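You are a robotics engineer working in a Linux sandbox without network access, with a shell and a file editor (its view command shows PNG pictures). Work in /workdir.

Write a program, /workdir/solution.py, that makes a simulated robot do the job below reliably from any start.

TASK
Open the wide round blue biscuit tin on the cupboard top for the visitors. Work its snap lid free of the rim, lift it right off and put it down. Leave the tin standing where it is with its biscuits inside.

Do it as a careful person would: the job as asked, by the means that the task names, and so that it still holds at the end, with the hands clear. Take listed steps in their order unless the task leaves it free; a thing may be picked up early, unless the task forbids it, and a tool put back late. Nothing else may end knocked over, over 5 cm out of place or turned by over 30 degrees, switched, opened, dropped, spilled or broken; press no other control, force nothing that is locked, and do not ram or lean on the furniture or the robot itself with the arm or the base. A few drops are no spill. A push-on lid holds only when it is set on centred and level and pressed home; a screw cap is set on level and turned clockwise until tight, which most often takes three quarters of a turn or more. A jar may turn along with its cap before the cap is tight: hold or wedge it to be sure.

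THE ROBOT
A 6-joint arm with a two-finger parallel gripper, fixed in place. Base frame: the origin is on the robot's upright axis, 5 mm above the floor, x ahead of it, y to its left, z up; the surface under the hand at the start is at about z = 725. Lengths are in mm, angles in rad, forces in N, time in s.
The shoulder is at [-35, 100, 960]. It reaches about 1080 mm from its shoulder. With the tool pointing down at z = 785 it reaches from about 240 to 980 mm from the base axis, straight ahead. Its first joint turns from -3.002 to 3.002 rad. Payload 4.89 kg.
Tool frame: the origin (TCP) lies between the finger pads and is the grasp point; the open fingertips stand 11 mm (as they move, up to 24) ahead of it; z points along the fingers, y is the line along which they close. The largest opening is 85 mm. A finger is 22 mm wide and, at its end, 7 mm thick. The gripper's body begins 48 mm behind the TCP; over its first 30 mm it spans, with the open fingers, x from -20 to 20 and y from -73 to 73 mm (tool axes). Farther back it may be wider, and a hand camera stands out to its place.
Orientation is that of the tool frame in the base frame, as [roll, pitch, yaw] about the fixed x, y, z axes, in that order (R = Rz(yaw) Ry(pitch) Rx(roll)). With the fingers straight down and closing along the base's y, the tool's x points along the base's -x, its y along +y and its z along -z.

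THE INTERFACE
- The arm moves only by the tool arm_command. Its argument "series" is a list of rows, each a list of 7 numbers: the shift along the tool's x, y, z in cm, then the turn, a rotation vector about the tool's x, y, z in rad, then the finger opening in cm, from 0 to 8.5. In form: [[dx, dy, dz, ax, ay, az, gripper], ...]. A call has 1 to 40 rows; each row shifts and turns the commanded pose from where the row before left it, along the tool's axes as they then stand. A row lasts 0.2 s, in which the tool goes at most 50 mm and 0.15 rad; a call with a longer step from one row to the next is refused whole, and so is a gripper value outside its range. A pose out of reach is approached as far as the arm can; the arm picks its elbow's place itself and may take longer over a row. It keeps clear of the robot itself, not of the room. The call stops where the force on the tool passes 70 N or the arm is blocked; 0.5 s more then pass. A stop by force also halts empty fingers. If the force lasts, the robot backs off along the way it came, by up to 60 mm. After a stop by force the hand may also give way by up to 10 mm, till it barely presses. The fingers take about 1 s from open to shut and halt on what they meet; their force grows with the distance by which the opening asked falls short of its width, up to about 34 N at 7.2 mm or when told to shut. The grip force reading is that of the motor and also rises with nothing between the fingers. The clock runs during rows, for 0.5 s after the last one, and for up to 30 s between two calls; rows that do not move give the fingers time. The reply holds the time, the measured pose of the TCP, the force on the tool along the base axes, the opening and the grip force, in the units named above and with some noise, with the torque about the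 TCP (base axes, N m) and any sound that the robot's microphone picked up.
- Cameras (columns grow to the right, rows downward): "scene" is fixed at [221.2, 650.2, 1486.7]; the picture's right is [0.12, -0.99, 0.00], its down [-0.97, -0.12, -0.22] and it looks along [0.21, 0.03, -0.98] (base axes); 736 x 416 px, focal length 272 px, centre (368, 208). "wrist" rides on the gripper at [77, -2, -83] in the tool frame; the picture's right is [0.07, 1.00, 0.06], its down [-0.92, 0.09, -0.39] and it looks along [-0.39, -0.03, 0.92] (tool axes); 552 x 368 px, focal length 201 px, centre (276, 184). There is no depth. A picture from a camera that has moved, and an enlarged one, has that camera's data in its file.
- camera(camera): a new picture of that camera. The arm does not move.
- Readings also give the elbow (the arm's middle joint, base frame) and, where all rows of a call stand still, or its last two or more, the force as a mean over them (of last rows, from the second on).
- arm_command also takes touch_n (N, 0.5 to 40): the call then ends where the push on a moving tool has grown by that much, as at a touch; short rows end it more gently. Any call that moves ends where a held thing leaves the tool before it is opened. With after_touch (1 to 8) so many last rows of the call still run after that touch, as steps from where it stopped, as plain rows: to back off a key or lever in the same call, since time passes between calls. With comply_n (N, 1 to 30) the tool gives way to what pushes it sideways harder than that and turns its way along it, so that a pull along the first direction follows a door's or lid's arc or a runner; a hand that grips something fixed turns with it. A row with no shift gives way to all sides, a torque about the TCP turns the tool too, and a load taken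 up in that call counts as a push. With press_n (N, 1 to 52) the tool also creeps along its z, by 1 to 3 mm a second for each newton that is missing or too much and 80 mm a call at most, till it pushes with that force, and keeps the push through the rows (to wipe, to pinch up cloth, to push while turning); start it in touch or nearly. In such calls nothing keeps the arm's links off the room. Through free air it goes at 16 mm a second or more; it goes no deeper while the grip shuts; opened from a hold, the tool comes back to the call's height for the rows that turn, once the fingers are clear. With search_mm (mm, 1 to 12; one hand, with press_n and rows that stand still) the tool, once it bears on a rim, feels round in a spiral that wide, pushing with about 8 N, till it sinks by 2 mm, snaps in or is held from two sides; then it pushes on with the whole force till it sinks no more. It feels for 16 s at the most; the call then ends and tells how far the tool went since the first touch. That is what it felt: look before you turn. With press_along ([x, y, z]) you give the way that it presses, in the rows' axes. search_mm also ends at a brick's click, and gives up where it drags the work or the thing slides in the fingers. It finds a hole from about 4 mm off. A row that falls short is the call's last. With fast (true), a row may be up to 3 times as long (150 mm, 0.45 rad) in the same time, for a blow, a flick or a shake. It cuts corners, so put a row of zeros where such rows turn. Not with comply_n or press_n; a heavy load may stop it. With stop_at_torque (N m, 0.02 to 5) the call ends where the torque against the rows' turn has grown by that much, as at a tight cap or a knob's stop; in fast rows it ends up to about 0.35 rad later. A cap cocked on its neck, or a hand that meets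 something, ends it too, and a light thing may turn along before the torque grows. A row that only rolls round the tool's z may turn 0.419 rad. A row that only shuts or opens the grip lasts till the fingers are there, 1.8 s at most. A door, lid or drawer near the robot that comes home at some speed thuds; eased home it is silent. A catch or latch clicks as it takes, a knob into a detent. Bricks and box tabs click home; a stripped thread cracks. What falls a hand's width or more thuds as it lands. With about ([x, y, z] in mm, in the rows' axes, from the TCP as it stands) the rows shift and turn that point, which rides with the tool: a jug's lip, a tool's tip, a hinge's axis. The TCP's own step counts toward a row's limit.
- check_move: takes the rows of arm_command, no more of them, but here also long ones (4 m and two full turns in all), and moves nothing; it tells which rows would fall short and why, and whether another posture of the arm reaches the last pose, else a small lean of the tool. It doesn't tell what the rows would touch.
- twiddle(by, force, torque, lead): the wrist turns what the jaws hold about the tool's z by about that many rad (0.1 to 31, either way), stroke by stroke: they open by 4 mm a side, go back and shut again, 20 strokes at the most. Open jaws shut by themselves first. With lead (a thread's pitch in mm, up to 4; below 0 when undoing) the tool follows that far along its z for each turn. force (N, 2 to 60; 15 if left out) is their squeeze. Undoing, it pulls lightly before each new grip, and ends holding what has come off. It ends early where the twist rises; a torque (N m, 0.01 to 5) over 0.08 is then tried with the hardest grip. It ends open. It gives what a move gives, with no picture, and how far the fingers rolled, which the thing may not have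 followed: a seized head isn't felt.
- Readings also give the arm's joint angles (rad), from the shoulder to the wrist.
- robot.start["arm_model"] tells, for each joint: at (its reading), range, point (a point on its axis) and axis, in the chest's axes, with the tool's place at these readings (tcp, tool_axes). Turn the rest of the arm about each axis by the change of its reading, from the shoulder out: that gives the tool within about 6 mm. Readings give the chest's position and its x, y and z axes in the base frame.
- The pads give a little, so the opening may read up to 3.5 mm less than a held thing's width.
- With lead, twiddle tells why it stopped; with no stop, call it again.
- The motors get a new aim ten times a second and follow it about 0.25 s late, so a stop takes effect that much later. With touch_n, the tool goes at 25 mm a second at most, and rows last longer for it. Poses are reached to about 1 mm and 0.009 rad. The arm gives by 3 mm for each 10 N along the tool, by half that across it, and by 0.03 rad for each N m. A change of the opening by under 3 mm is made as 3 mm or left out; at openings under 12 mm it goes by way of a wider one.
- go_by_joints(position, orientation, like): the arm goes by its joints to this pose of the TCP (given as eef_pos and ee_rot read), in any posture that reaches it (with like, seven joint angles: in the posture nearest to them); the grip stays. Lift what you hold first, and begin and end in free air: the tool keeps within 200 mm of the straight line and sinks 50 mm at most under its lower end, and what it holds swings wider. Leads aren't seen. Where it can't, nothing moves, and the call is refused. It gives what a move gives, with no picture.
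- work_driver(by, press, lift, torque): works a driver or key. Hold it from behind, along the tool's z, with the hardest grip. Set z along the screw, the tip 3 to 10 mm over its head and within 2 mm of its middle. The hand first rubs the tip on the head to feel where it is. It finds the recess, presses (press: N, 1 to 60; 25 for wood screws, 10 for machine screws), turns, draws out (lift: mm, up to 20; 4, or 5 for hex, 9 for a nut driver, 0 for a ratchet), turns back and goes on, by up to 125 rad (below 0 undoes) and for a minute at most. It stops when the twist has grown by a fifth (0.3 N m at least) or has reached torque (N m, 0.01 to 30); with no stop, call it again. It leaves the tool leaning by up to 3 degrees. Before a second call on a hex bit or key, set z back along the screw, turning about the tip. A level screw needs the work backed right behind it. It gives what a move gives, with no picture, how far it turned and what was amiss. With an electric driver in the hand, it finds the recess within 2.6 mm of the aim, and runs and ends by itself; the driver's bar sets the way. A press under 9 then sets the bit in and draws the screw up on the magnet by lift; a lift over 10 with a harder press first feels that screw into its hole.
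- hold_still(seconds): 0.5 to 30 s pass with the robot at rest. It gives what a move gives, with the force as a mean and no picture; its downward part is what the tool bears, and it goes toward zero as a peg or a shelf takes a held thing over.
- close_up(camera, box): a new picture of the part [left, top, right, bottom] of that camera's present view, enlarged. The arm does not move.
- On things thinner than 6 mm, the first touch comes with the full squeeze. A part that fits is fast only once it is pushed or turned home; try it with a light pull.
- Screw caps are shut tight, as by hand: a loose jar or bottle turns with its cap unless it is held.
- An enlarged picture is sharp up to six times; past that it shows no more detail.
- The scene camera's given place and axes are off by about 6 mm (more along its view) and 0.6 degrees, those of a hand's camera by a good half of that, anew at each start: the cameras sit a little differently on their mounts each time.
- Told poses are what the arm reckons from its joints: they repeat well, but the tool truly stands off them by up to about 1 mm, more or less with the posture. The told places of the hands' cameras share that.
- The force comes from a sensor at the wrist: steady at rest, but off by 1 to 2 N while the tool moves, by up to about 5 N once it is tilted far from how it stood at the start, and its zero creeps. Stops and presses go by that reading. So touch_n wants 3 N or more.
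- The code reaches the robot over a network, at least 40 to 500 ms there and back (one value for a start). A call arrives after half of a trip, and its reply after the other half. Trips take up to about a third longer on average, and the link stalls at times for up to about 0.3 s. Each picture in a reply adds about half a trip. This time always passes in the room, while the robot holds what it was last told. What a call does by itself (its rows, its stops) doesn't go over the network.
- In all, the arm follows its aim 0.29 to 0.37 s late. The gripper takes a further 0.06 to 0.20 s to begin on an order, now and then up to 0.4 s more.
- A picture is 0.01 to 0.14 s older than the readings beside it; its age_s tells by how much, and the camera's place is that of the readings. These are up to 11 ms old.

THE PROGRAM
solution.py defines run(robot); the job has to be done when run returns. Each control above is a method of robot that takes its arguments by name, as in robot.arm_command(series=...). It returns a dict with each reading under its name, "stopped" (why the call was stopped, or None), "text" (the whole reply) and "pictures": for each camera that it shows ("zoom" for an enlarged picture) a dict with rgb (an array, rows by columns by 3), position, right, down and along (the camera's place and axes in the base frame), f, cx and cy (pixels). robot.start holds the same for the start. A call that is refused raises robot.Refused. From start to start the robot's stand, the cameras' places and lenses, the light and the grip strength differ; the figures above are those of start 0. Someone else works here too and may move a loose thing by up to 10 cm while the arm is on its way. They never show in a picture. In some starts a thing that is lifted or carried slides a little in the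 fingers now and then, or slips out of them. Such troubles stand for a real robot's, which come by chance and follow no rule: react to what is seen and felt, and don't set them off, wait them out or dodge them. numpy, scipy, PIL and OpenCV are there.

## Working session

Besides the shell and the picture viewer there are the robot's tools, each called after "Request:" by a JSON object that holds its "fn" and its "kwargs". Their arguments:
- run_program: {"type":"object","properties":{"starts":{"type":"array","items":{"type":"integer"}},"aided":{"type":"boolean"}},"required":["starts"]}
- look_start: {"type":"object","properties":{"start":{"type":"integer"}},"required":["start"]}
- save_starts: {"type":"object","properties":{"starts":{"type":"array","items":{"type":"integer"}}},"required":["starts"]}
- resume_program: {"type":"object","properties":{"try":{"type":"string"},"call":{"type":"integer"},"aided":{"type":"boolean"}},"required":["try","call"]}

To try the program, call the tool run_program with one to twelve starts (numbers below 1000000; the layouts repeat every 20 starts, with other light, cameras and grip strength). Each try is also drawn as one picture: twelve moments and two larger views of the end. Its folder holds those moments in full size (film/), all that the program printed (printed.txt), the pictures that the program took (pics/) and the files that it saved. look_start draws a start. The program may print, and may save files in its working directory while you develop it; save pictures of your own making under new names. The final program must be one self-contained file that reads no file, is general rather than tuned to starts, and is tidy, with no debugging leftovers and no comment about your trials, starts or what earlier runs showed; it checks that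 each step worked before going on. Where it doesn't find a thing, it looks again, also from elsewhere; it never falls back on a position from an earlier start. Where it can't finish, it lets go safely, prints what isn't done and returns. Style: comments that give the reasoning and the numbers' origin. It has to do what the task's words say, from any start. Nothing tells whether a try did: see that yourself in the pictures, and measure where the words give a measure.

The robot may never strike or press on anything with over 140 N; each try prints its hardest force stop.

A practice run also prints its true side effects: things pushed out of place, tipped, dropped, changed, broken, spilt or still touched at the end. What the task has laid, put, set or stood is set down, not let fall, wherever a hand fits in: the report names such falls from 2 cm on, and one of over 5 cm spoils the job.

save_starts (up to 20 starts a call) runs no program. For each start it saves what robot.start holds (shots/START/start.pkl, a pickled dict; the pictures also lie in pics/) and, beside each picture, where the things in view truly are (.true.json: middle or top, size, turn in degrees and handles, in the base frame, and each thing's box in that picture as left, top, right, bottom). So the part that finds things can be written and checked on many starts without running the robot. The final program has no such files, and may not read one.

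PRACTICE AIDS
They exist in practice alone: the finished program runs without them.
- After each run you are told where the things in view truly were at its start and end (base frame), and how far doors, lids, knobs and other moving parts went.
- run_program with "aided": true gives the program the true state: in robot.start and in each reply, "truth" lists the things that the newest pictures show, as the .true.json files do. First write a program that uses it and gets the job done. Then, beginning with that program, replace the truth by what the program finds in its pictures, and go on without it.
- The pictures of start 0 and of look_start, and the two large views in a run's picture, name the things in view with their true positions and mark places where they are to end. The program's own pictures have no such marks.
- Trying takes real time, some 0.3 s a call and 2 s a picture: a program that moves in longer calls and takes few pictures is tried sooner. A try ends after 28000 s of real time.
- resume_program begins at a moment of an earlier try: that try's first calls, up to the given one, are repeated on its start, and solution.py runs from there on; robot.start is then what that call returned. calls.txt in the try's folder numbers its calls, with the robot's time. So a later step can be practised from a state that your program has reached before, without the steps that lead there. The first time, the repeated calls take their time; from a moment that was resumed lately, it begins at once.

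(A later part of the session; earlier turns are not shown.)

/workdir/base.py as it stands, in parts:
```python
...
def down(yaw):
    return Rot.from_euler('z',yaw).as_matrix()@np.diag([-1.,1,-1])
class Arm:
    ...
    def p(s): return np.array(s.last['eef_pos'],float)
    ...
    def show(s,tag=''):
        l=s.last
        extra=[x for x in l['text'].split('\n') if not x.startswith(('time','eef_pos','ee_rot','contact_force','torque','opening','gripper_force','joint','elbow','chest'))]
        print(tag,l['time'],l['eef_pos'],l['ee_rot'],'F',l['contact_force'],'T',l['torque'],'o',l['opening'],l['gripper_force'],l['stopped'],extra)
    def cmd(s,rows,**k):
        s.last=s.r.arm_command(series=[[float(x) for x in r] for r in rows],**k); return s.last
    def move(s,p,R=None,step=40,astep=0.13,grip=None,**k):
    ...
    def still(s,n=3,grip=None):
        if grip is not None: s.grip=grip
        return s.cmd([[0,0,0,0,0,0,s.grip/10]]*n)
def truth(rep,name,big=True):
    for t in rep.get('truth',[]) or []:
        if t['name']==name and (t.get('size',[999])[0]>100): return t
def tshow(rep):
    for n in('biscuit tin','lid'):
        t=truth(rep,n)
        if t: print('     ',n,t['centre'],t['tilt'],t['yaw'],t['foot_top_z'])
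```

Request:
{"fn": "run_program", "kwargs": {"starts": [0], "aided": true}}

```text
start 0: the program ran to its end; ended at 52 s after 32 calls; force stops 0; side effects: none; picture: runs/002_start0/film.png
truly, at the start (base frame, mm): biscuit tin middle [580.0, 634.0, 767.0], turned -92.0 degrees; lid middle [586.0, 476.0, 935.0], turned -60.0 degrees; lid middle [584.0, 358.0, 935.0], turned -132.0 degrees; paper cup middle [342.0, 570.0, 781.0], turned -165.0 degrees; paper cup middle [464.0, 438.0, 781.0], turned 13.0 degrees; water bottle middle [586.0, 476.0, 831.0], turned -60.0 degrees; water bottle middle [584.0, 358.0, 831.0], turned -132.0 degrees; lid middle [580.0, 634.0, 813.0], turned -92.0 degrees; paper cup middle [394.0, 702.0, 781.0], turned -16.0 degrees; tea towel middle [405.0, 262.0, 728.0], its own corners [[243.0, 383.0, 722.0], [245.0, 378.0, 725.0], [251.0, 379.0, 729.0], [256.0, 379.0, 731.0]], 27% lying open
truly, at the end (base frame, mm): biscuit tin middle [580.0, 634.0, 767.0], turned -92.0 degrees; lid middle [581.0, 634.0, 814.0], turned -92.0 degrees; lid middle [586.0, 476.0, 935.0], turned -60.0 degrees; water bottle middle [586.0, 476.0, 831.0], turned -60.0 degrees; lid middle [628.0, 822.0, 832.0], turned -92.0 degrees; tea tin middle [628.0, 822.0, 781.0], turned -92.0 degrees; paper cup middle [394.0, 702.0, 781.0], turned -16.0 degrees; lid middle [584.0, 358.0, 935.0], turned -132.0 degrees; paper cup middle [464.0, 438.0, 781.0], turned 13.0 degrees; paper cup middle [342.0, 570.0, 781.0], turned -165.0 degrees; water bottle middle [584.0, 358.0, 831.0], turned -132.0 degrees; teaspoon middle [428.0, 847.0, 732.0], turned -3.0 degrees; sugar bowl lid middle [602.0, 934.0, 801.0], turned -61.0 degrees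; sugar bowl middle [602.0, 934.0, 757.0], turned -61.0 degrees; mug middle [385.0, 979.0, 772.0], turned 166.0 degrees
.0, 634.0, 767.0] 0 -92.0 [725.0, 810.0]
      lid [580.0, 634.0, 814.0] 0 -92.0 [797.0, 831.0]
up2 20.8 [580.3, 634.8, 841.2] [-3.142, 0.0, 3.142] F [0.1, -0.7, -1.3] T [0.1, 0.01, 0.0] o 21.1 33.9 None ['mean force: [0.04, -0.79, -1.42]']
up3 22.8 [580.2, 634.5, 842.0] [-3.142, 0.0, 3.142] F [0.0, -0.7, -1.7] T [0.1, 0.01, 0.01] o 21.1 34.1 None ['mean force: [0.04, -0.56, -1.54]']
up4 24.7 [580.3, 634.5, 843.1] [-3.142, 0.0, 3.142] F [-0.2, -0.3, -1.6] T [0.06, -0.01, -0.01] o 21.1 33.8 None ['mean force: [-0.11, -0.41, -1.56]']
      biscuit tin [580.0, 634.0, 767.0] 0 -92.0 [725.0, 810.0]
      lid [580.0, 634.0, 817.0] 0 -92.0 [800.0, 834.0]
up5 27.4 [580.2, 634.7, 843.8] [-3.142, 0.0, 3.142] F [-0.2, 0.0, -1.5] T [0.01, -0.03, -0.01] o 21.1 34.0 None ['mean force: [-0.3, -0.1, -1.6]']
up6 29.4 [580.4, 634.8, 844.7] [-3.142, 0.0, 3.142] F [-0.2, -0.2, -1.5] T [0.03, -0.02, 0.0] o 21.1 33.9 None ['mean force: [-0.22, -0.2, -1.52]']
up7 31.3 [580.1, 634.6, 846.4] [-3.142, 0.0, 3.142] F [0.1, -0.5, -1.9] T [0.08, 0.02, 0.01] o 21.1 33.4 None ['mean force: [-0.26, -0.36, -1.63]']
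      biscuit tin [580.0, 634.0, 767.0] 0 -92.0 [725.0, 810.0]
      lid [581.0, 635.0, 820.0] 0 -92.0 [803.0, 837.0]
up8 34.0 [580.3, 634.6, 847.0] [-3.142, 0.0, 3.142] F [-0.9, -0.8, -1.8] T [0.12, -0.12, 0.01] o 21.1 34.1 None ['mean force: [-0.49, -0.44, -1.67]']
up9 35.9 [580.3, 634.7, 847.6] [-3.142, 0.0, 3.142] F [-0.3, -0.5, -1.8] T [0.09, -0.05, 0.01] o 21.1 34.0 None ['mean force: [-0.56, -0.49, -1.7]']
up10 37.8 [580.3, 634.9, 849.3] [-3.142, 0.0, 3.142] F [-1.3, -0.3, -1.7] T [0.06, -0.17, 0.0] o 21.1 33.8 None ['mean force: [-1.15, -0.29, -1.82]']
      biscuit tin [580.0, 634.0, 767.0] 0 -92.0 [725.0, 810.0]
      lid [581.0, 635.0, 823.0] 0 -92.0 [806.0, 840.0]
up11 40.5 [580.6, 634.6, 849.8] [-3.142, 0.0, 3.142] F [-1.1, -0.4, -1.9] T [0.06, -0.15, 0.01] o 21.1 34.0 None ['mean force: [-1.07, -0.28, -1.96]']
up12 42.4 [580.5, 634.7, 850.9] [-3.142, 0.0, 3.142] F [-0.8, -0.2, -2.2] T [0.03, -0.11, 0.01] o 21.1 33.3 None ['mean force: [-1.07, -0.22, -2.13]']
up13 44.4 [580.5, 634.8, 852.5] [-3.142, 0.0, 3.142] F [-0.7, 0.2, -1.9] T [-0.01, -0.1, -0.01] o 21.1 34.0 None ['mean force: [-0.63, 0.01, -2.01]']
      biscuit tin [580.0, 634.0, 767.0] 0 -92.0 [725.0, 810.0]
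      lid [581.0, 635.0, 826.0] 0 -92.0 [809.0, 843.0]
down 48.2 [580.4, 634.3, 839.9] [-3.142, 0.0, 3.142] F [0.3, -0.4, 2.5] T [0.0, 0.06, 0.01] o 21.1 33.9 None ['mean force: [-0.11, -0.66, 2.02]']
```

```bash
cd /workdir; head -c 4000 runs/002_start0/printed.txt; ls -R runs/002_start0; cat runs/002_start0/calls.txt | head -20
```

```text
dict_keys(['stopped', 'text', 'time', 'eef_pos', 'ee_rot', 'contact_force', 'torque', 'opening', 'gripper_force', 'joint angles', 'elbow', 'chest position', 'chest axes', 'truth', 'pictures', 'arm_model']) <class 'list'>
above 2.1 [539.7, 633.3, 1029.9] [-3.14, -0.002, 3.142] F [-0.5, -0.4, -0.4] T [0.05, -0.09, 0.0] o 85.1 0.1 None []
dict_keys(['stopped', 'text', 'time', 'eef_pos', 'ee_rot', 'contact_force', 'torque', 'opening', 'gripper_force', 'joint angles', 'elbow', "joints allow a turn about the tool's z of", 'chest position', 'chest axes', 'truth', 'pictures']) dict_keys([])
time: 2.1
eef_pos: [539.7, 633.3, 1029.9]
ee_rot: [-3.14, -0.002, 3.142]
contact_force: [-0.5, -0.4, -0.4]
torque: [0.05, -0.09, 0.0]
opening: 85.1
gripper_force: 0.1
joint angles: [0.754, 0.757, 0.0, 0.806, 1.56, 1.571, 0.752]
elbow: [268.0, 205.0, 1268.9]
joints allow a turn about the tool's z of: [2.269, -3.665]
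chest position: [-0.0, -0.0, 960.0]
chest axes: [[1.0, 0.0, 0.0], [0.0, 1.0, 0.0], [0.0, 0.0, 1.0]]
above 4.1 [580.7, 634.1, 910.1] [-3.142, -0.002, 3.142] F [-0.3, -0.5, 0.1] T [0.06, -0.04, 0.01] o 85.1 0.1 None []
above 6.3 [579.9, 634.3, 850.5] [-3.142, 0.0, 3.142] F [-0.6, -0.9, 0.0] T [0.13, -0.07, 0.01] o 85.1 0.1 None []
low 9.7 [579.9, 634.1, 838.7] [-3.142, 0.0, 3.142] F [-0.1, 0.0, 0.7] T [0.0, 0.0, 0.02] o 45.1 0.0 None []
shut 11.6 [579.9, 634.1, 838.3] [-3.142, 0.0, 3.142] F [-0.4, -0.1, 0.0] T [0.02, -0.05, 0.0] o 21.1 33.9 None ['mean force: [-0.25, -0.03, 0.26]', 'heard: pop']
shut 13.5 [579.9, 634.1, 838.4] [-3.142, 0.0, 3.142] F [-0.3, -0.2, 0.1] T [0.02, -0.03, 0.01] o 21.1 33.8 None ['mean force: [-0.35, -0.06, 0.12]']
      biscuit tin [580.0, 634.0, 767.0] 0 -92.0 [725.0, 810.0]
      lid [580.0, 634.0, 812.0] 0 -92.0 [795.0, 829.0]
up0 16.2 [579.9, 634.1, 839.0] [-3.142, 0.0, 3.142] F [-0.3, -0.4, 0.2] T [0.06, -0.03, 0.01] o 21.1 33.8 None ['mean force: [-0.35, -0.23, 0.11]']
up1 18.1 [580.0, 634.4, 839.9] [-3.142, 0.0, 3.142] F [0.1, -0.6, -1.4] T [0.1, 0.01, -0.01] o 21.1 33.3 None ['mean force: [-0.03, -0.58, -1.06]']
      biscuit tin [580.0, 634.0, 767.0] 0 -92.0 [725.0, 810.0]
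      lid [580.0, 634.0, 814.0] 0 -92.0 [797.0, 831.0]
up2 20.8 [580.3, 634.8, 841.2] [-3.142, 0.0, 3.142] F [0.1, -0.7, -1.3] T [0.1, 0.01, 0.0] o 21.1 33.9 None ['mean force: [0.04, -0.79, -1.42]']
up3 22.8 [580.2, 634.5, 842.0] [-3.142, 0.0, 3.142] F [0.0, -0.7, -1.7] T [0.1, 0.01, 0.01] o 21.1 34.1 None ['mean force: [0.04, -0.56, -1.54]']
up4 24.7 [580.3, 634.5, 843.1] [-3.142, 0.0, 3.142] F [-0.2, -0.3, -1.6] T [0.06, -0.01, -0.01] o 21.1 33.8 None ['mean force: [-0.11, -0.41, -1.56]']
      biscuit tin [580.0, 634.0, 767.0] 0 -92.0 [725.0, 810.0]
      lid [580.0, 634.0, 817.0] 0 -92.0 [800.0, 834.0]
up5 27.4 [580.2, 634.7, 843.8] [-3.142, 0.0, 3.142] F [-0.2, 0.0, -1.5] T [0.01, -0.03, -0.01] o 21.1 34.0 None ['mean force: [-0.3, -0.1, -1.6]']
up6 29.4 [580.4, 634.8, 844.7] [-3.142, 0.0, 3.142] F [-0.2, -0.2, -1.5] T [0.03, -0.02, 0.0] o 21.1 33.9 None ['mean force: [-0.22, -0.2, -1.52]']
up7 31.3 [580.1, 634.6, 846.4] [-3.142, 0.0, 3.142] F [0.1, -0.5, -1.9] T [0.08, 0.02, 0.01] o 21.1 33.4 None ['mean force: [-0.26, -0.36, -1.63]']
      biscuit tin [580.0, 634.0, 767.0] 0 -92.0 [725.0, 810.0]
      lid [581.0, 635.0, 820.0] 0 -92.0 [803.0, 837.0]
up8 34.0 [580.3, 634.6, 847.0] [-3.142, 0.0, 3.142] F [-0.9, -0.8, -1.8] T [0.12, -0.12, 0.01] o 21.1 34.1 None ['mean force: [-0.49, -0.44, -1.67]']
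up9 35.9 [580.3, 634.7, 847.6] [-3.142, 0.0, 3.142] F [-0.3, -0.5, -1.8] T [0.09, -0.05, 0.01] o 21.1 34.0 None ['mean force: [-0.56, -0.49, -1.7]']
up10 37.8 [580.3, 634.9, 849.3] [-3.142, 0.0, 3.142] F [-1.3, -0.3, -1.7] T [0.06, -0.17, 0.0] o 21.1 33.8 None ['mean force: [-1.15, -0.29, -1.82]']
      biscuit tin [580.0, 634.0, 767.0] 0 -92.0 [725.0, 810.0]
      lid [581.0, 635.0, 823.0] 0 -92.0 [806.0, 840.0]
up11 40.5 [580.6, 634.6, 849.8] [-3.142, 0.0, 3.142] F [-1.1, -0.4, -1.9] T [0.06, -0.15, 0.01] o 21.1 34.0 None ['mean forruns/002_start0:
calls.txt
film
film.png
pics
printed.txt
solution.py

runs/002_start0/film:
00_0s.png
01_6s.png
02_18s.png
03_19s.png
04_25s.png
05_25s.png
06_32s.png
07_38s.png
08_38s.png
09_44s.png
10_50s.png
11_52s.png

runs/002_start0/pics:
000_scene.json
000_scene.png
000_wrist.json
000_wrist.png
003_wrist.json
003_wrist.png
006_wrist.json
006_wrist.png
007_zoom.json
007_zoom.png
012_wrist.json
012_wrist.png
016_scene.json
016_scene.png
021_scene.json
021_scene.png
026_scene.json
026_scene.png
031_scene.json
031_scene.png
036_scene.json
036_scene.png
1 2.1 s arm_command
2 4.1 s arm_command
3 4.5 s camera
4 6.3 s arm_command
5 6.8 s camera
6 7.5 s close_up
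7 9.7 s arm_command
8 11.6 s arm_command
9 13.5 s arm_command
10 14.1 s camera
11 16.2 s arm_command
12 18.1 s arm_command
13 18.7 s camera
14 20.8 s arm_command
15 22.8 s arm_command
16 24.7 s arm_command
17 25.2 s camera
18 27.4 s arm_command
19 29.4 s arm_command
20 31.3 s arm_command
```

View /workdir/runs/002_start0/film.png

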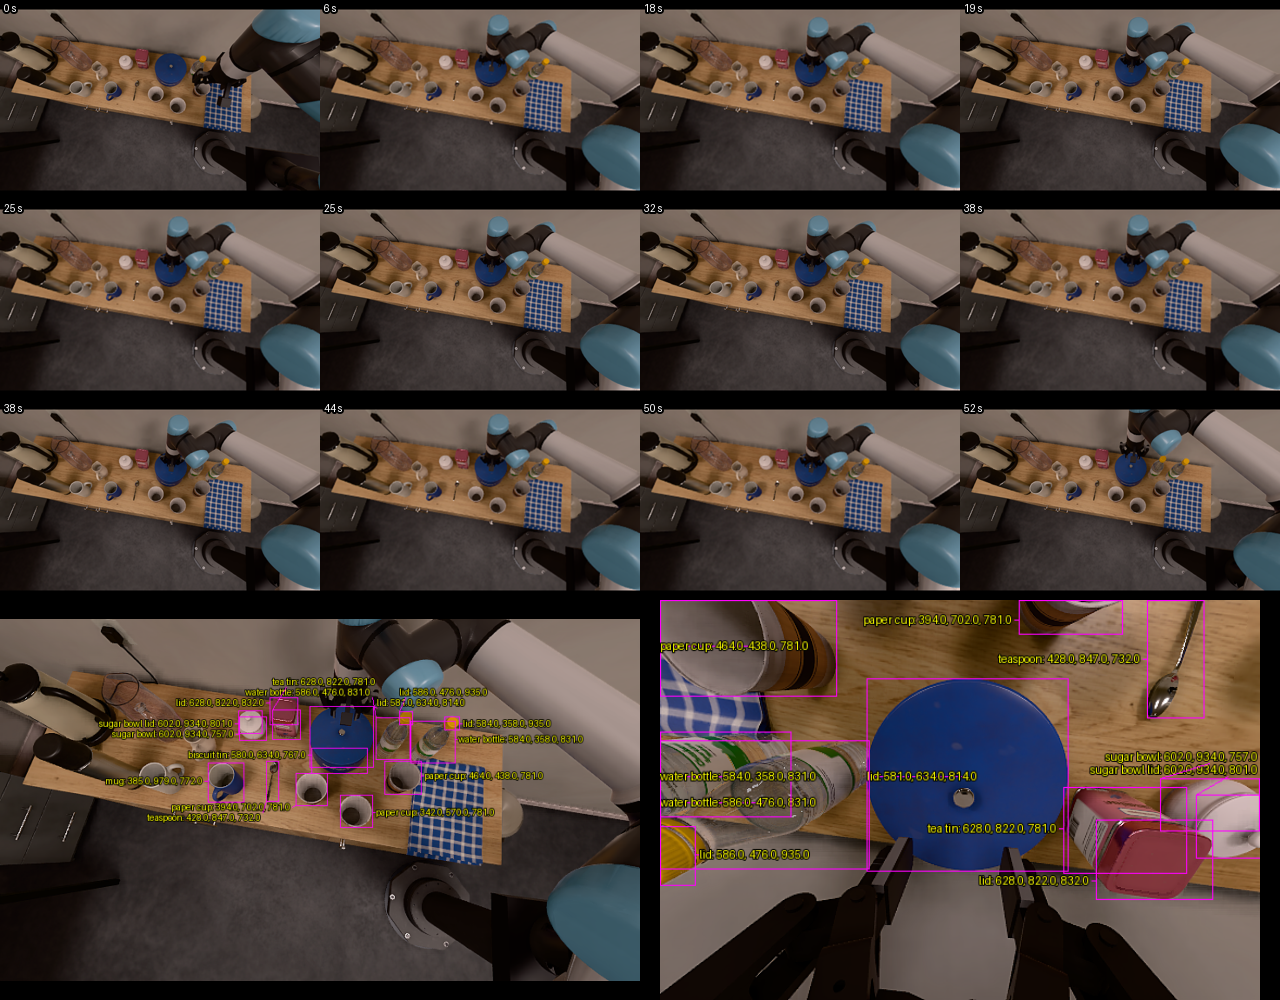

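```bash
cd /workdir; cat > mont.py <<'E'
import sys
from PIL import Image
out=sys.argv[1]; cols=int(sys.argv[2]); fs=sys.argv[3:]
ims=[Image.open(f).convert('RGB') for f in fs]
w=max(i.width for i in ims); h=max(i.height for i in ims)
im=Image.new('RGB',(w*cols,h*((len(ims)+cols-1)//cols)))
for k,i in enumerate(ims): im.paste(i,(w*(k%cols),h*(k//cols)))
im.save(out)
E
P=runs/002_start0/pics; python3 mont.py v.png 2 $P/003_wrist.png $P/006_wrist.png $P/007_zoom.png $P/012_wrist.png; cat $P/007_zoom.json $P/006_wrist.json
```

```text
{"position": [501.5, 632.9, 932.3], "right": [-0.07, 0.9955, -0.0638], "down": [0.9185, 0.0892, 0.3851], "along": [0.3891, -0.0316, -0.9207], "f": 1154.3, "cx": 258.8, "cy": -74.8, "age_s": 0.015}{"position": [501.5, 632.9, 932.2], "right": [-0.0701, 0.9955, -0.0637], "down": [0.9185, 0.0892, 0.3853], "along": [0.3892, -0.0315, -0.9206], "f": 200.7, "cx": 276.0, "cy": 184.0, "age_s": 0.02}
```

View /workdir/v.png

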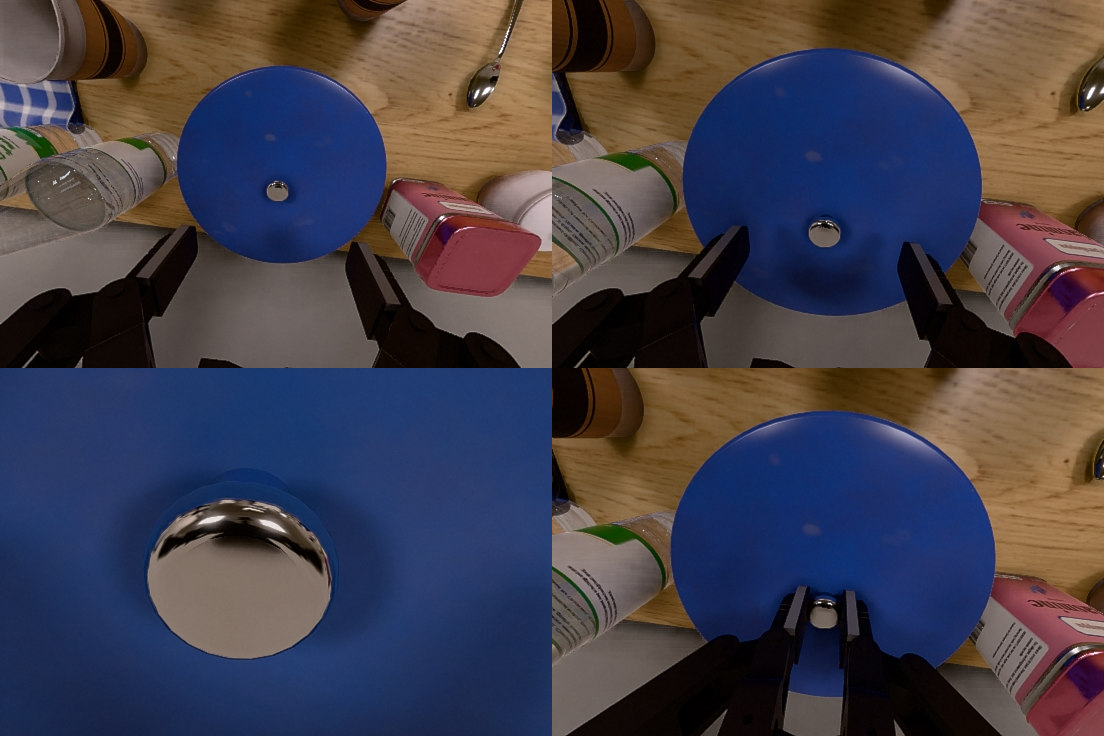

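```bash
cd /workdir; cat > e2.py <<'E'
import json
def run(robot):
    a=Arm(robot)
    t=truth(robot.start,'biscuit tin'); c=np.array(t['centre']); top=t['foot_top_z'][1]
    R=down(0)
    log=[]
    a.move([a.p[0],a.p[1],max(a.p[2],top+280)],R)
    for q in ([c[0]-170,c[1]-380,top+300],[c[0]-170,c[1]-150,top+300],[c[0]-130,c[1]+100,top+300]):
        a.move(q,R); r=robot.camera(camera='wrist'); log.append(r['truth'])
    t=truth(r,'biscuit tin'); c=np.array(t['centre'])
    a.move([c[0],c[1],top+220],R)
    a.move([c[0],c[1],top+100],R); a.show('above')
    r=robot.camera(camera='wrist'); log.append(r['truth'])
    t=truth(r,'biscuit tin'); c=np.array(t['centre'])
    json.dump(log,open('truth.json','w'))
    a.move([c[0],c[1],top+29],R,grip=45); a.show('low')
    a.still(1,grip=30); a.show('30')
    a.still(1,grip=25); a.show('25')
    a.still(1,grip=20); a.show('20')
    a.still(1,grip=0); a.show('shut')
    for i in range(8):
        a.cmd([[0,0,-0.1,0,0,0,0]]+[[0]*7]*3); a.show('up%d'%i)
        if i%3==1: tshow(robot.camera(camera='wrist'))
    a.cmd([[0,0,0.2,0,0,0,0]]*4+[[0]*7]*3); a.show('down')
    a.still(1,grip=50); a.move(a.p+[0,0,100])
E
cat base.py e2.py > solution.py
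```

```text
(no output)
```

Request:
{"fn": "run_program", "kwargs": {"starts": [0,1,2,3,4,5], "aided": true}}

```text
start 0: the program ran to its end; ended at 50 s after 29 calls; force stops 0; side effects: none; picture: runs/003_start0/film.png
truly, at the start (base frame, mm): biscuit tin middle [580.0, 634.0, 767.0], turned -92.0 degrees; lid middle [586.0, 476.0, 935.0], turned -60.0 degrees; lid middle [584.0, 358.0, 935.0], turned -132.0 degrees; paper cup middle [342.0, 570.0, 781.0], turned -165.0 degrees; paper cup middle [464.0, 438.0, 781.0], turned 13.0 degrees; water bottle middle [586.0, 476.0, 831.0], turned -60.0 degrees; water bottle middle [584.0, 358.0, 831.0], turned -132.0 degrees; lid middle [580.0, 634.0, 813.0], turned -92.0 degrees; paper cup middle [394.0, 702.0, 781.0], turned -16.0 degrees; tea towel middle [405.0, 262.0, 728.0], its own corners [[243.0, 383.0, 722.0], [245.0, 378.0, 725.0], [251.0, 379.0, 729.0], [256.0, 379.0, 731.0]], 27% lying open
truly, at the end (base frame, mm): biscuit tin middle [580.0, 634.0, 767.0], turned -92.0 degrees; lid middle [580.0, 634.0, 814.0], turned -92.0 degrees; lid middle [586.0, 476.0, 935.0], turned -60.0 degrees; water bottle middle [586.0, 476.0, 831.0], turned -60.0 degrees; lid middle [628.0, 822.0, 832.0], turned -92.0 degrees; tea tin middle [628.0, 822.0, 781.0], turned -92.0 degrees; paper cup middle [394.0, 702.0, 781.0], turned -16.0 degrees; lid middle [584.0, 358.0, 935.0], turned -132.0 degrees; paper cup middle [464.0, 438.0, 781.0], turned 13.0 degrees; paper cup middle [342.0, 570.0, 781.0], turned -165.0 degrees; water bottle middle [584.0, 358.0, 831.0], turned -132.0 degrees; teaspoon middle [428.0, 847.0, 732.0], turned -3.0 degrees; sugar bowl lid middle [602.0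, 934.0, 801.0], turned -61.0 degrees; sugar bowl middle [602.0, 934.0, 757.0], turned -61.0 degrees; mug middle [385.0, 979.0, 772.0], turned 166.0 degrees
[580.8, 634.7, 910.1] [3.141, 0.002, -3.142] F [0.2, -0.2, 0.0] T [0.04, 0.02, 0.0] o 85.1 0.0 None []
low 17.6 [580.5, 633.8, 839.0] [3.141, 0.002, -3.14] F [0.2, -0.6, 0.0] T [0.1, 0.05, 0.0] o 45.1 0.0 None []
30 19.3 [580.5, 633.7, 839.0] [3.141, 0.002, -3.142] F [0.0, -0.8, 0.0] T [0.12, 0.02, 0.01] o 30.4 0.1 None ['mean force: [0.0, -0.76, 0.07]']
25 20.8 [580.5, 633.7, 839.0] [3.141, 0.002, -3.142] F [0.1, -0.6, 0.1] T [0.1, 0.03, 0.01] o 25.3 0.0 None ['mean force: [0.02, -0.77, 0.07]']
20 22.3 [580.5, 633.8, 839.0] [3.14, 0.002, -3.14] F [-0.3, -0.4, 0.2] T [0.15, -0.04, 0.01] o 21.1 1.7 None ['mean force: [-0.03, -0.53, 0.11]']
shut 24.1 [580.5, 633.8, 839.1] [3.14, 0.002, -3.14] F [-0.2, -0.6, 0.2] T [0.11, -0.02, 0.02] o 21.1 30.2 None ['mean force: [-0.1, -0.64, 0.21]']
up0 26.9 [580.1, 633.7, 840.8] [3.141, 0.002, -3.14] F [-0.3, -0.8, -1.4] T [0.12, -0.03, 0.0] o 21.1 30.1 None ['mean force: [-0.07, -0.77, -0.05]', 'heard: pop']
up1 28.9 [580.1, 633.7, 841.5] [3.14, 0.002, -3.14] F [0.1, -0.5, -1.1] T [0.08, 0.02, -0.01] o 21.1 30.1 None ['mean force: [0.08, -0.65, -1.2]']
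      biscuit tin [580.0, 634.0, 767.0] 0 -92.0 [725.0, 810.0]
      lid [580.0, 634.0, 815.0] 0 -92.0 [798.0, 832.0]
up2 31.5 [580.0, 633.8, 842.4] [3.14, 0.002, -3.14] F [0.1, -0.4, -1.2] T [0.06, 0.02, -0.01] o 21.1 29.9 None ['mean force: [0.07, -0.64, -1.25]']
up3 33.4 [580.0, 633.8, 843.9] [3.14, 0.002, -3.14] F [0.0, -0.5, -1.3] T [0.09, 0.0, 0.0] o 21.1 30.4 None ['mean force: [0.14, -0.53, -1.17]']
up4 35.4 [580.1, 633.8, 844.5] [3.14, 0.002, -3.14] F [-0.2, -0.7, -0.8] T [0.12, -0.03, 0.0] o 21.1 30.0 None ['mean force: [0.04, -0.49, -0.96]']
      biscuit tin [580.0, 634.0, 767.0] 0 -92.0 [725.0, 810.0]
      lid [580.0, 634.0, 818.0] 0 -92.0 [801.0, 835.0]
up5 38.1 [579.8, 633.8, 845.5] [3.14, 0.002, -3.14] F [-0.1, -0.7, -1.0] T [0.12, -0.01, -0.02] o 21.1 30.6 None ['mean force: [-0.15, -0.58, -1.04]']
up6 40.0 [580.2, 633.8, 846.3] [3.14, 0.002, -3.14] F [-0.2, -0.1, -1.3] T [0.03, -0.03, -0.01] o 21.1 29.9 None ['mean force: [-0.21, -0.26, -1.23]']
up7 41.9 [580.0, 633.8, 847.3] [3.14, 0.002, -3.14] F [-0.3, -0.7, -1.3] T [0.11, -0.04, -0.02] o 21.1 29.9 None ['mean force: [-0.44, -0.29, -1.29]']
      biscuit tin [580.0, 634.0, 767.0] 0 -92.0 [725.0, 810.0]
      lid [580.0, 634.0, 821.0] 0 -92.0 [804.0, 838.0]
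down 46.0 [580.2, 633.9, 840.4] [3.14, 0.002, -3.14] F [0.2, 0.1, 2.2] T [-0.03, 0.05, 0.01] o 21.1 30.4 None ['mean force: [0.05, 0.18, -0.01]']

start 1: the program ran to its end; ended at 36 s after 29 calls; force stops 0; side effects: none; picture: runs/003_start1/film.png
truly, at the start (base frame, mm): biscuit tin middle [517.0, 646.0, 765.0], turned -89.0 degrees; lid middle [537.0, 371.0, 933.0], turned -129.0 degrees; paper cup middle [365.0, 473.0, 779.0], turned 61.0 degrees; paper cup middle [287.0, 578.0, 779.0], turned -147.0 degrees; water bottle middle [537.0, 371.0, 829.0], turned -129.0 degrees; lid middle [616.0, 488.0, 933.0], turned -26.0 degrees; tea towel middle [364.0, 265.0, 725.0], its own corners [[195.0, 376.0, 720.0], [197.0, 372.0, 723.0], [203.0, 373.0, 727.0], [208.0, 373.0, 729.0]], 27% lying open; water bottle middle [616.0, 488.0, 829.0], turned -26.0 degrees; lid middle [517.0, 646.0, 811.0], turned -89.0 degrees; paper cup middle [314.0, 702.0, 779.0], turned -26.0 degrees
truly, at the end (base frame, mm): biscuit tin middle [517.0, 646.0, 765.0], turned -89.0 degrees; lid middle [517.0, 647.0, 812.0], turned -89.0 degrees; lid middle [616.0, 488.0, 933.0], turned -26.0 degrees; lid middle [554.0, 837.0, 830.0], turned -89.0 degrees; water bottle middle [616.0, 488.0, 829.0], turned -26.0 degrees; tea tin middle [554.0, 837.0, 779.0], turned -89.0 degrees; paper cup middle [314.0, 702.0, 779.0], turned -26.0 degrees; lid middle [537.0, 371.0, 933.0], turned -129.0 degrees; paper cup middle [365.0, 473.0, 779.0], turned 61.0 degrees; paper cup middle [287.0, 578.0, 779.0], turned -147.0 degrees; water bottle middle [537.0, 371.0, 829.0], turned -129.0 degrees; teaspoon middle [335.0, 821.0, 730.0], turned 18.0 degrees; sugar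 bowl lid middle [553.0, 1020.0, 799.0], turned -123.0 degrees; mug middle [307.0, 957.0, 770.0], turned -150.0 degrees; sugar bowl middle [553.0, 1020.0, 755.0], turned -123.0 degrees
, 908.4] [3.138, 0.003, -3.138] F [-0.5, -0.1, 0.8] T [0.02, -0.09, 0.0] o 85.1 0.1 None []
low 11.8 [517.2, 646.3, 837.1] [-3.138, 0.007, 3.137] F [0.2, -0.1, 0.7] T [0.01, 0.01, 0.0] o 45.1 0.0 None []
30 12.9 [517.1, 646.0, 836.7] [-3.137, -0.002, 3.136] F [0.4, 0.3, 0.2] T [-0.04, 0.03, 0.0] o 30.4 0.0 None ['mean force: [0.01, 0.13, 0.42]']
25 14.2 [517.1, 646.1, 836.7] [-3.137, -0.002, 3.136] F [0.2, 0.2, 0.2] T [-0.02, 0.0, 0.0] o 25.3 0.1 None ['mean force: [0.11, 0.23, 0.21]']
20 15.3 [517.1, 646.1, 836.8] [-3.137, -0.002, 3.136] F [0.1, 0.4, 0.4] T [-0.02, -0.02, 0.0] o 21.1 1.7 None ['mean force: [0.06, 0.37, 0.27]']
shut 16.6 [517.1, 646.1, 836.8] [-3.137, -0.002, 3.136] F [0.0, 0.4, 0.5] T [-0.04, -0.04, -0.01] o 21.1 24.7 None ['mean force: [0.01, 0.42, 0.35]']
up0 19.0 [517.3, 645.9, 838.4] [-3.137, -0.002, 3.136] F [0.2, 0.2, -1.0] T [-0.02, 0.01, -0.01] o 21.1 24.5 None ['mean force: [0.13, 0.37, 0.2]', 'heard: pop']
up1 20.5 [517.2, 646.0, 839.2] [-3.137, -0.002, 3.136] F [0.0, 0.3, -1.0] T [-0.03, -0.02, -0.01] o 21.1 24.4 None ['mean force: [0.18, 0.24, -0.84]']
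      biscuit tin [517.0, 646.0, 765.0] 0 -89.0 [723.0, 808.0]
      lid [517.0, 646.0, 813.0] 0 -89.0 [796.0, 830.0]
up2 22.1 [517.2, 646.3, 840.4] [-3.137, -0.002, 3.136] F [-0.1, 0.2, -0.7] T [-0.02, -0.05, -0.01] o 21.1 24.8 None ['mean force: [0.06, 0.29, -0.7]']
up3 23.6 [517.3, 646.1, 841.1] [-3.137, -0.002, 3.136] F [0.1, 0.2, -0.9] T [-0.02, 0.0, -0.01] o 21.1 24.9 None ['mean force: [0.1, 0.1, -0.8]']
up4 25.1 [517.3, 646.2, 842.1] [-3.137, -0.002, 3.136] F [0.2, 0.0, -0.8] T [0.01, 0.01, -0.01] o 21.1 24.9 None ['mean force: [0.16, 0.13, -1.15]']
      biscuit tin [517.0, 646.0, 765.0] 0 -89.0 [723.0, 808.0]
      lid [517.0, 646.0, 816.0] 0 -89.0 [799.0, 833.0]
up5 26.8 [517.2, 646.3, 843.5] [-3.137, -0.002, 3.136] F [0.1, 0.5, -0.9] T [-0.05, -0.01, -0.01] o 21.1 24.6 None ['mean force: [0.21, 0.27, -0.95]']
up6 28.3 [517.2, 646.3, 844.0] [-3.137, -0.002, 3.136] F [0.1, 0.5, -0.8] T [-0.06, 0.0, -0.01] o 21.1 25.0 None ['mean force: [0.17, 0.31, -0.86]']
up7 29.8 [517.0, 646.3, 845.7] [-3.137, -0.002, 3.136] F [-0.1, 0.2, -0.6] T [-0.03, -0.05, -0.02] o 21.1 25.1 None ['mean force: [-0.05, 0.16, -0.8]']
      biscuit tin [517.0, 646.0, 765.0] 0 -89.0 [723.0, 808.0]
      lid [517.0, 646.0, 819.0] 0 -89.0 [803.0, 836.0]
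down 32.9 [517.2, 646.3, 838.0] [-3.137, -0.002, 3.136] F [0.1, 0.3, 2.1] T [-0.05, 0.01, 0.01] o 21.1 24.9 None ['mean force: [0.07, 0.26, -0.16]']

start 2: the program crashed; ended at 13 s after 10 calls; force stops 0; side effects: none; picture: runs/003_start2/film.png
truly, at the start (base frame, mm): biscuit tin middle [521.0, 636.0, 771.0], turned -88.0 degrees; lid middle [547.0, 362.0, 939.0], turned -128.0 degrees; lid middle [595.0, 495.0, 939.0], turned -70.0 degrees; paper cup middle [431.0, 484.0, 785.0], turned 28.0 degrees; paper cup middle [323.0, 528.0, 785.0], turned 171.0 degrees; water bottle middle [547.0, 362.0, 835.0], turned -128.0 degrees; water bottle middle [595.0, 495.0, 835.0], turned -70.0 degrees; lid middle [521.0, 636.0, 817.0], turned -88.0 degrees; paper cup middle [344.0, 669.0, 785.0], turned -37.0 degrees; tea towel middle [376.0, 252.0, 732.0], its own corners [[205.0, 360.0, 726.0], [207.0, 355.0, 729.0], [213.0, 356.0, 733.0], [218.0, 357.0, 735.0]], 27% lying open
truly, at the end (base frame, mm): lid middle [521.0, 636.0, 817.0], turned -88.0 degrees; water bottle middle [595.0, 495.0, 835.0], turned -70.0 degrees; lid middle [554.0, 828.0, 836.0], turned -88.0 degrees; paper cup middle [431.0, 484.0, 785.0], turned 28.0 degrees; paper cup middle [344.0, 669.0, 785.0], turned -37.0 degrees; tea tin middle [554.0, 828.0, 785.0], turned -88.0 degrees; paper cup middle [323.0, 528.0, 785.0], turned 171.0 degrees; water bottle middle [547.0, 362.0, 835.0], turned -128.0 degrees; teaspoon middle [363.0, 853.0, 736.0], turned -22.0 degrees; sugar bowl lid middle [569.0, 966.0, 805.0], turned -138.0 degrees; sugar bowl middle [569.0, 966.0, 761.0], turned -138.0 degrees; mug middle [309.0, 973.0, 776.0], turned 161.0 degrees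; tea towel middle [376.0, 252.0, 732.0], its own corners [[205.0, 360.0, 726.0], [207.0, 355.0, 729.0], [213.0, 356.0, 733.0], [218.0, 357.0, 735.0]], 27% lying open
above 12.7 [520.9, 635.9, 914.6] [3.142, 0.003, 3.141] F [0.6, 0.2, 0.3] T [-0.01, 0.08, -0.03] o 85.3 0.0 None []
Traceback (most recent call last):
  File "solution.py", line 56, in run
    t=truth(r,'biscuit tin'); c=np.array(t['centre'])
                                         ~^^^^^^^^^^
TypeError: 'NoneType' object is not subscriptable

start 3: the program ran to its end; ended at 41 s after 29 calls; force stops 0; side effects: none; picture: runs/003_start3/film.png
truly, at the start (base frame, mm): biscuit tin middle [603.0, 606.0, 781.0], turned -95.0 degrees; lid middle [594.0, 331.0, 948.0], turned -135.0 degrees; water bottle middle [594.0, 331.0, 845.0], turned -135.0 degrees; lid middle [673.0, 410.0, 948.0], turned -119.0 degrees
truly, at the end (base frame, mm): biscuit tin middle [603.0, 606.0, 781.0], turned -95.0 degrees; lid middle [603.0, 606.0, 827.0], turned -95.0 degrees; lid middle [673.0, 410.0, 948.0], turned -119.0 degrees; lid middle [660.0, 792.0, 846.0], turned -95.0 degrees; paper cup middle [429.0, 595.0, 795.0], turned -100.0 degrees; water bottle middle [673.0, 410.0, 845.0], turned -119.0 degrees; tea tin middle [660.0, 792.0, 795.0], turned -95.0 degrees; paper cup middle [494.0, 428.0, 795.0], turned 16.0 degrees; water bottle middle [594.0, 331.0, 845.0], turned -135.0 degrees; paper cup middle [364.0, 726.0, 795.0], turned -56.0 degrees; sugar bowl lid middle [608.0, 929.0, 814.0], turned -35.0 degrees; teaspoon middle [402.0, 835.0, 745.0], turned -15.0 degrees; sugar bowl middle [608.0, 929.0, 771.0], turned -35.0 degrees; mug middle [448.0, 943.0, 786.0],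 turned -161.0 degrees
4.2, 604.8, 923.8] [-3.142, -0.002, -3.14] F [-0.1, 0.1, -0.1] T [0.0, -0.02, 0.0] o 85.2 0.1 None []
low 15.9 [603.7, 606.4, 851.6] [-3.138, 0.005, -3.14] F [0.0, -0.6, 0.0] T [0.08, 0.0, 0.0] o 45.2 0.0 None []
30 17.4 [603.5, 606.3, 851.6] [-3.138, 0.005, -3.14] F [0.2, -0.8, -0.1] T [0.12, 0.02, 0.0] o 30.4 0.0 None ['mean force: [0.07, -0.85, -0.09]']
25 18.6 [603.5, 606.3, 851.6] [-3.138, 0.005, -3.14] F [0.0, -0.9, 0.0] T [0.13, 0.0, -0.01] o 25.2 0.1 None ['mean force: [0.07, -0.89, -0.12]']
20 19.9 [603.5, 606.6, 851.7] [-3.14, 0.007, -3.14] F [0.2, 0.2, 0.1] T [0.21, 0.01, 0.0] o 21.2 2.4 None ['mean force: [0.12, -0.28, 0.0]']
shut 21.4 [603.5, 606.6, 851.8] [-3.14, 0.007, -3.14] F [-0.2, -0.8, 0.2] T [0.18, -0.02, 0.0] o 20.4 36.1 None ['mean force: [-0.14, -0.47, 0.07]']
up0 23.1 [603.5, 606.6, 851.8] [-3.14, 0.006, -3.14] F [-0.2, -1.4, 0.0] T [0.19, -0.02, -0.01] o 20.4 36.3 None ['mean force: [-0.01, -1.08, -0.15]']
up1 24.8 [603.3, 606.3, 853.5] [-3.14, 0.007, -3.14] F [0.3, -0.8, -0.9] T [0.12, 0.03, 0.0] o 20.4 36.2 None ['mean force: [0.16, -0.78, -0.83]', 'heard: pop']
      biscuit tin [603.0, 606.0, 781.0] 0 -95.0 [738.0, 823.0]
      lid [603.0, 606.0, 828.0] 0 -95.0 [811.0, 845.0]
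up2 26.8 [603.4, 606.5, 854.0] [-3.14, 0.007, -3.14] F [0.7, -1.0, -1.4] T [0.15, 0.09, 0.0] o 20.4 37.1 None ['mean force: [0.48, -0.92, -1.2]']
up3 28.5 [603.5, 606.4, 855.8] [-3.14, 0.007, -3.14] F [-0.1, -0.7, -1.8] T [0.11, -0.02, 0.0] o 20.4 36.8 None ['mean force: [0.17, -0.7, -1.81]']
up4 30.2 [603.4, 606.6, 856.3] [-3.14, 0.007, -3.14] F [0.2, -0.8, -1.8] T [0.11, 0.03, -0.02] o 20.4 36.6 None ['mean force: [0.08, -0.7, -1.9]']
      biscuit tin [603.0, 606.0, 781.0] 0 -95.0 [738.0, 823.0]
      lid [603.0, 606.0, 831.0] 0 -95.0 [814.0, 848.0]
up5 32.2 [603.6, 606.7, 856.9] [-3.14, 0.007, -3.14] F [0.0, -0.6, -1.6] T [0.09, 0.0, -0.02] o 20.4 36.7 None ['mean force: [0.0, -0.52, -1.62]']
up6 33.9 [603.5, 606.4, 858.4] [-3.14, 0.007, -3.14] F [0.2, -0.3, -2.1] T [0.05, 0.02, -0.01] o 20.4 36.7 None ['mean force: [-0.12, -0.48, -2.07]']
up7 35.6 [603.3, 606.5, 859.0] [-3.14, 0.007, -3.14] F [-0.5, -0.5, -2.0] T [0.07, -0.08, -0.01] o 20.4 36.6 None ['mean force: [-0.24, -0.48, -1.83]']
      biscuit tin [603.0, 606.0, 781.0] 0 -95.0 [738.0, 823.0]
      lid [603.0, 606.0, 834.0] 0 -95.0 [817.0, 851.0]
down 38.2 [603.6, 606.6, 852.9] [-3.14, 0.007, -3.14] F [-0.1, -0.8, 0.7] T [0.11, -0.02, 0.0] o 20.4 36.3 None ['mean force: [-0.21, -0.76, 0.43]']

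start 4: the program crashed; ended at 15 s after 10 calls; force stops 0; side effects: none; picture: runs/003_start4/film.png
truly, at the start (base frame, mm): biscuit tin middle [489.0, 672.0, 766.0], turned -84.0 degrees; paper cup middle [284.0, 709.0, 780.0], turned 9.0 degrees; paper cup middle [331.0, 599.0, 780.0], turned -136.0 degrees; paper cup middle [354.0, 472.0, 780.0], turned 78.0 degrees; teaspoon middle [309.0, 809.0, 731.0], turned -24.0 degrees
truly, at the end (base frame, mm): lid middle [489.0, 672.0, 812.0], turned -84.0 degrees; lid middle [569.0, 534.0, 934.0], turned -45.0 degrees; water bottle middle [569.0, 534.0, 830.0], turned -45.0 degrees; lid middle [509.0, 866.0, 831.0], turned -84.0 degrees; paper cup middle [331.0, 599.0, 780.0], turned -136.0 degrees; tea tin middle [509.0, 866.0, 780.0], turned -84.0 degrees; paper cup middle [284.0, 709.0, 780.0], turned 9.0 degrees; teaspoon middle [309.0, 809.0, 731.0], turned -24.0 degrees; paper cup middle [354.0, 472.0, 780.0], turned 78.0 degrees; water bottle middle [534.0, 401.0, 830.0], turned -124.0 degrees; sugar bowl lid middle [427.0, 968.0, 800.0], turned -130.0 degrees; sugar bowl middle [427.0, 968.0, 756.0], turned -130.0 degrees; mug middle [254.0, 984.0, 771.0], turned -112.0 degrees; tea towel middle [371.0, 279.0, 727.0], its own corners [[193.0, 374.0, 721.0], [196.0, 370.0, 724.0], [202.0, 372.0, 728.0], [207.0, 372.0, 730.0]], 27% lying open
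above 14.4 [488.9, 673.1, 908.6] [-3.142, 0.0, -3.14] F [0.5, 0.0, 0.6] T [0.0, 0.06, 0.0] o 85.1 0.1 None []
Traceback (most recent call last):
  File "solution.py", line 56, in run
    t=truth(r,'biscuit tin'); c=np.array(t['centre'])
                                         ~^^^^^^^^^^
TypeError: 'NoneType' object is not subscriptable

start 5: the program ran to its end; ended at 43 s after 29 calls; force stops 0; side effects: none; picture: runs/003_start5/film.png
truly, at the start (base frame, mm): biscuit tin middle [506.0, 731.0, 780.0], turned -84.0 degrees; lid middle [551.0, 459.0, 947.0], turned -124.0 degrees; water bottle middle [551.0, 459.0, 844.0], turned -124.0 degrees; tea towel middle [388.0, 337.0, 740.0], its own corners [[210.0, 432.0, 735.0], [212.0, 428.0, 737.0], [218.0, 430.0, 741.0], [223.0, 430.0, 743.0]], 27% lying open; lid middle [561.0, 575.0, 947.0], turned -51.0 degrees
truly, at the end (base frame, mm): biscuit tin middle [506.0, 731.0, 780.0], turned -84.0 degrees; lid middle [506.0, 731.0, 826.0], turned -84.0 degrees; lid middle [561.0, 575.0, 947.0], turned -51.0 degrees; water bottle middle [561.0, 575.0, 844.0], turned -51.0 degrees; lid middle [525.0, 924.0, 844.0], turned -84.0 degrees; paper cup middle [419.0, 570.0, 793.0], turned 67.0 degrees; tea tin middle [525.0, 924.0, 794.0], turned -84.0 degrees; paper cup middle [313.0, 637.0, 793.0], turned -175.0 degrees; lid middle [551.0, 459.0, 947.0], turned -124.0 degrees; water bottle middle [551.0, 459.0, 844.0], turned -124.0 degrees; teaspoon middle [359.0, 910.0, 744.0], turned 22.0 degrees; sugar bowl lid middle [491.0, 1086.0, 813.0], turned -99.0 degrees; sugar bowl middle [491.0, 1086.0, 770.0], turned -99.0 degrees
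6.4, 731.0, 922.0] [3.141, -0.003, 3.14] F [-0.1, 0.4, 0.0] T [-0.06, -0.02, 0.01] o 85.2 0.0 None []
low 14.4 [506.7, 731.3, 851.1] [-3.14, 0.005, 3.14] F [-0.1, 0.0, 0.4] T [-0.01, 0.0, 0.01] o 45.1 0.0 None []
30 16.0 [506.7, 731.3, 851.2] [3.142, 0.005, 3.14] F [-0.1, 0.1, 0.3] T [-0.03, 0.0, 0.01] o 30.5 0.1 None ['mean force: [-0.08, 0.11, 0.5]']
25 17.3 [506.7, 731.3, 851.2] [3.142, 0.005, 3.14] F [-0.1, 0.1, 0.5] T [-0.03, 0.01, 0.01] o 25.2 0.1 None ['mean force: [-0.08, 0.1, 0.47]']
20 18.6 [506.7, 730.9, 851.3] [-3.14, 0.005, 3.14] F [-0.4, -1.6, 0.3] T [-0.03, -0.03, 0.0] o 20.9 1.8 None ['mean force: [-0.3, -0.88, 0.43]']
shut 20.6 [506.7, 730.9, 851.3] [-3.14, 0.005, 3.14] F [-0.2, -0.2, 0.2] T [-0.01, -0.01, 0.0] o 20.9 29.8 None ['mean force: [-0.27, -0.51, 0.33]']
up0 23.3 [506.7, 730.9, 852.6] [-3.14, 0.005, 3.14] F [-0.4, 0.2, -1.4] T [-0.04, -0.03, -0.01] o 20.9 29.6 None ['mean force: [-0.33, 0.07, 0.01]', 'heard: pop']
up1 25.0 [506.8, 730.9, 853.5] [-3.14, 0.005, 3.14] F [-0.2, 0.1, -1.4] T [-0.03, -0.01, -0.02] o 20.9 29.6 None ['mean force: [-0.1, 0.19, -1.39]']
      biscuit tin [506.0, 731.0, 780.0] 0 -84.0 [737.0, 822.0]
      lid [506.0, 731.0, 827.0] 0 -84.0 [811.0, 844.0]
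up2 27.1 [506.8, 730.9, 854.8] [-3.14, 0.005, 3.14] F [0.1, 0.4, -1.8] T [-0.07, 0.03, -0.01] o 20.9 29.6 None ['mean force: [-0.07, 0.17, -1.36]']
up3 28.9 [506.8, 730.9, 855.3] [-3.14, 0.005, 3.14] F [-0.1, 0.3, -1.5] T [-0.05, 0.01, -0.01] o 20.9 29.2 None ['mean force: [-0.07, 0.19, -1.38]']
up4 30.6 [506.8, 730.9, 856.9] [-3.14, 0.005, 3.14] F [0.1, 0.2, -1.5] T [-0.02, 0.02, -0.01] o 20.9 29.2 None ['mean force: [-0.19, 0.22, -1.41]']
      biscuit tin [506.0, 731.0, 780.0] 0 -84.0 [737.0, 822.0]
      lid [506.0, 731.0, 831.0] 0 -84.0 [814.0, 848.0]
up5 32.7 [506.9, 730.8, 857.4] [-3.14, 0.005, 3.14] F [-0.1, 0.3, -1.3] T [-0.04, -0.01, -0.01] o 20.9 29.4 None ['mean force: [-0.14, 0.27, -1.44]']
up6 34.4 [507.0, 730.8, 858.2] [-3.14, 0.005, 3.14] F [-0.1, 0.5, -1.6] T [-0.07, -0.01, -0.01] o 20.9 29.4 None ['mean force: [-0.2, 0.26, -1.45]']
up7 36.1 [506.9, 731.1, 859.7] [-3.14, 0.005, 3.14] F [-0.2, 0.4, -1.5] T [-0.06, -0.03, -0.01] o 20.9 30.0 None ['mean force: [-0.05, 0.15, -1.49]']
      biscuit tin [506.0, 731.0, 780.0] 0 -84.0 [737.0, 822.0]
      lid [506.0, 731.0, 834.0] 0 -84.0 [817.0, 851.0]
down 39.8 [506.8, 730.9, 852.1] [-3.14, 0.005, 3.14] F [-0.2, 0.1, 4.4] T [-0.05, 0.02, -0.01] o 20.9 29.8 None ['mean force: [-0.12, 0.18, 1.87]']
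```

```bash
cd /workdir; cat > tools.py <<'E'
import json,glob,numpy as np,cv2
from PIL import Image
def load(f):
    P=json.load(open(f[:-4]+'.json'))
    for k in('position','right','down','along'): P[k]=np.array(P[k],float)
    P['rgb']=np.array(Image.open(f).convert('RGB')); return P
def proj(P,X):
    d=np.asarray(X,float)-P['position']; z=d@P['along']
    z=np.where(z>1,z,np.nan)
    return np.stack([P['cx']+P['f']*(d@P['right'])/z,P['cy']+P['f']*(d@P['down'])/z],-1)
def ortho(P,z,x0=100,x1=800,y0=0,y1=1300,res=2):
    X,Y=np.meshgrid(np.arange(x0,x1,res),np.arange(y0,y1,res),indexing='ij')
    uv=np.nan_to_num(proj(P,np.stack([X,Y,np.full(X.shape,z)],-1)),nan=-99).astype(np.float32)
    return cv2.remap(P['rgb'],uv[...,0]-.5,uv[...,1]-.5,cv2.INTER_LINEAR)
E
python3 -c "
from tools import *
rows=[]
for s in (0,1,3,5):
    fs=sorted(glob.glob(f'runs/003_start{s}/pics/*wrist.png'))[1:4]
    T=json.load(open(f'runs/003_start{s}/truth.json'))
    z=[t for l in T for t in l if t['name']=='biscuit tin'][0]['foot_top_z'][0]
    rows.append(np.hstack([ortho(load(f),z) for f in (fs[0],fs[2])]))
    print([t for t in T[0] if t['name']=='tea towel'])
Image.fromarray(np.vstack(rows)).save('v.png')
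"
```

```text
[{'name': 'tea towel', 'centre': [405.0, 262.0, 728.0], 'corners': [[573.0, 366.0, 730.0], [243.0, 383.0, 722.0], [238.0, 152.0, 726.0], [565.0, 138.0, 725.0]], 'top_z': 744.0, 'own_corners': [[243.0, 383.0, 722.0], [245.0, 378.0, 725.0], [251.0, 379.0, 729.0], [256.0, 379.0, 731.0]], 'lies_open': 0.27}]
[{'name': 'tea towel', 'centre': [364.0, 265.0, 725.0], 'corners': [[525.0, 378.0, 728.0], [195.0, 376.0, 720.0], [204.0, 145.0, 724.0], [531.0, 151.0, 723.0]], 'top_z': 742.0, 'own_corners': [[195.0, 376.0, 720.0], [197.0, 372.0, 723.0], [203.0, 373.0, 727.0], [208.0, 373.0, 729.0]], 'lies_open': 0.27}]
[{'name': 'tea towel', 'centre': [411.0, 243.0, 741.0], 'corners': [[583.0, 339.0, 743.0], [255.0, 371.0, 736.0], [239.0, 141.0, 739.0], [565.0, 112.0, 739.0]], 'top_z': 757.0, 'own_corners': [[255.0, 371.0, 736.0], [256.0, 366.0, 738.0], [262.0, 367.0, 743.0], [267.0, 367.0, 744.0]], 'lies_open': 0.27}]
[{'name': 'tea towel', 'centre': [388.0, 337.0, 740.0], 'corners': [[538.0, 465.0, 742.0], [210.0, 432.0, 735.0], [240.0, 203.0, 738.0], [565.0, 239.0, 738.0]], 'top_z': 756.0, 'own_corners': [[210.0, 432.0, 735.0], [212.0, 428.0, 737.0], [218.0, 430.0, 741.0], [223.0, 430.0, 743.0]], 'lies_open': 0.27}]
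```

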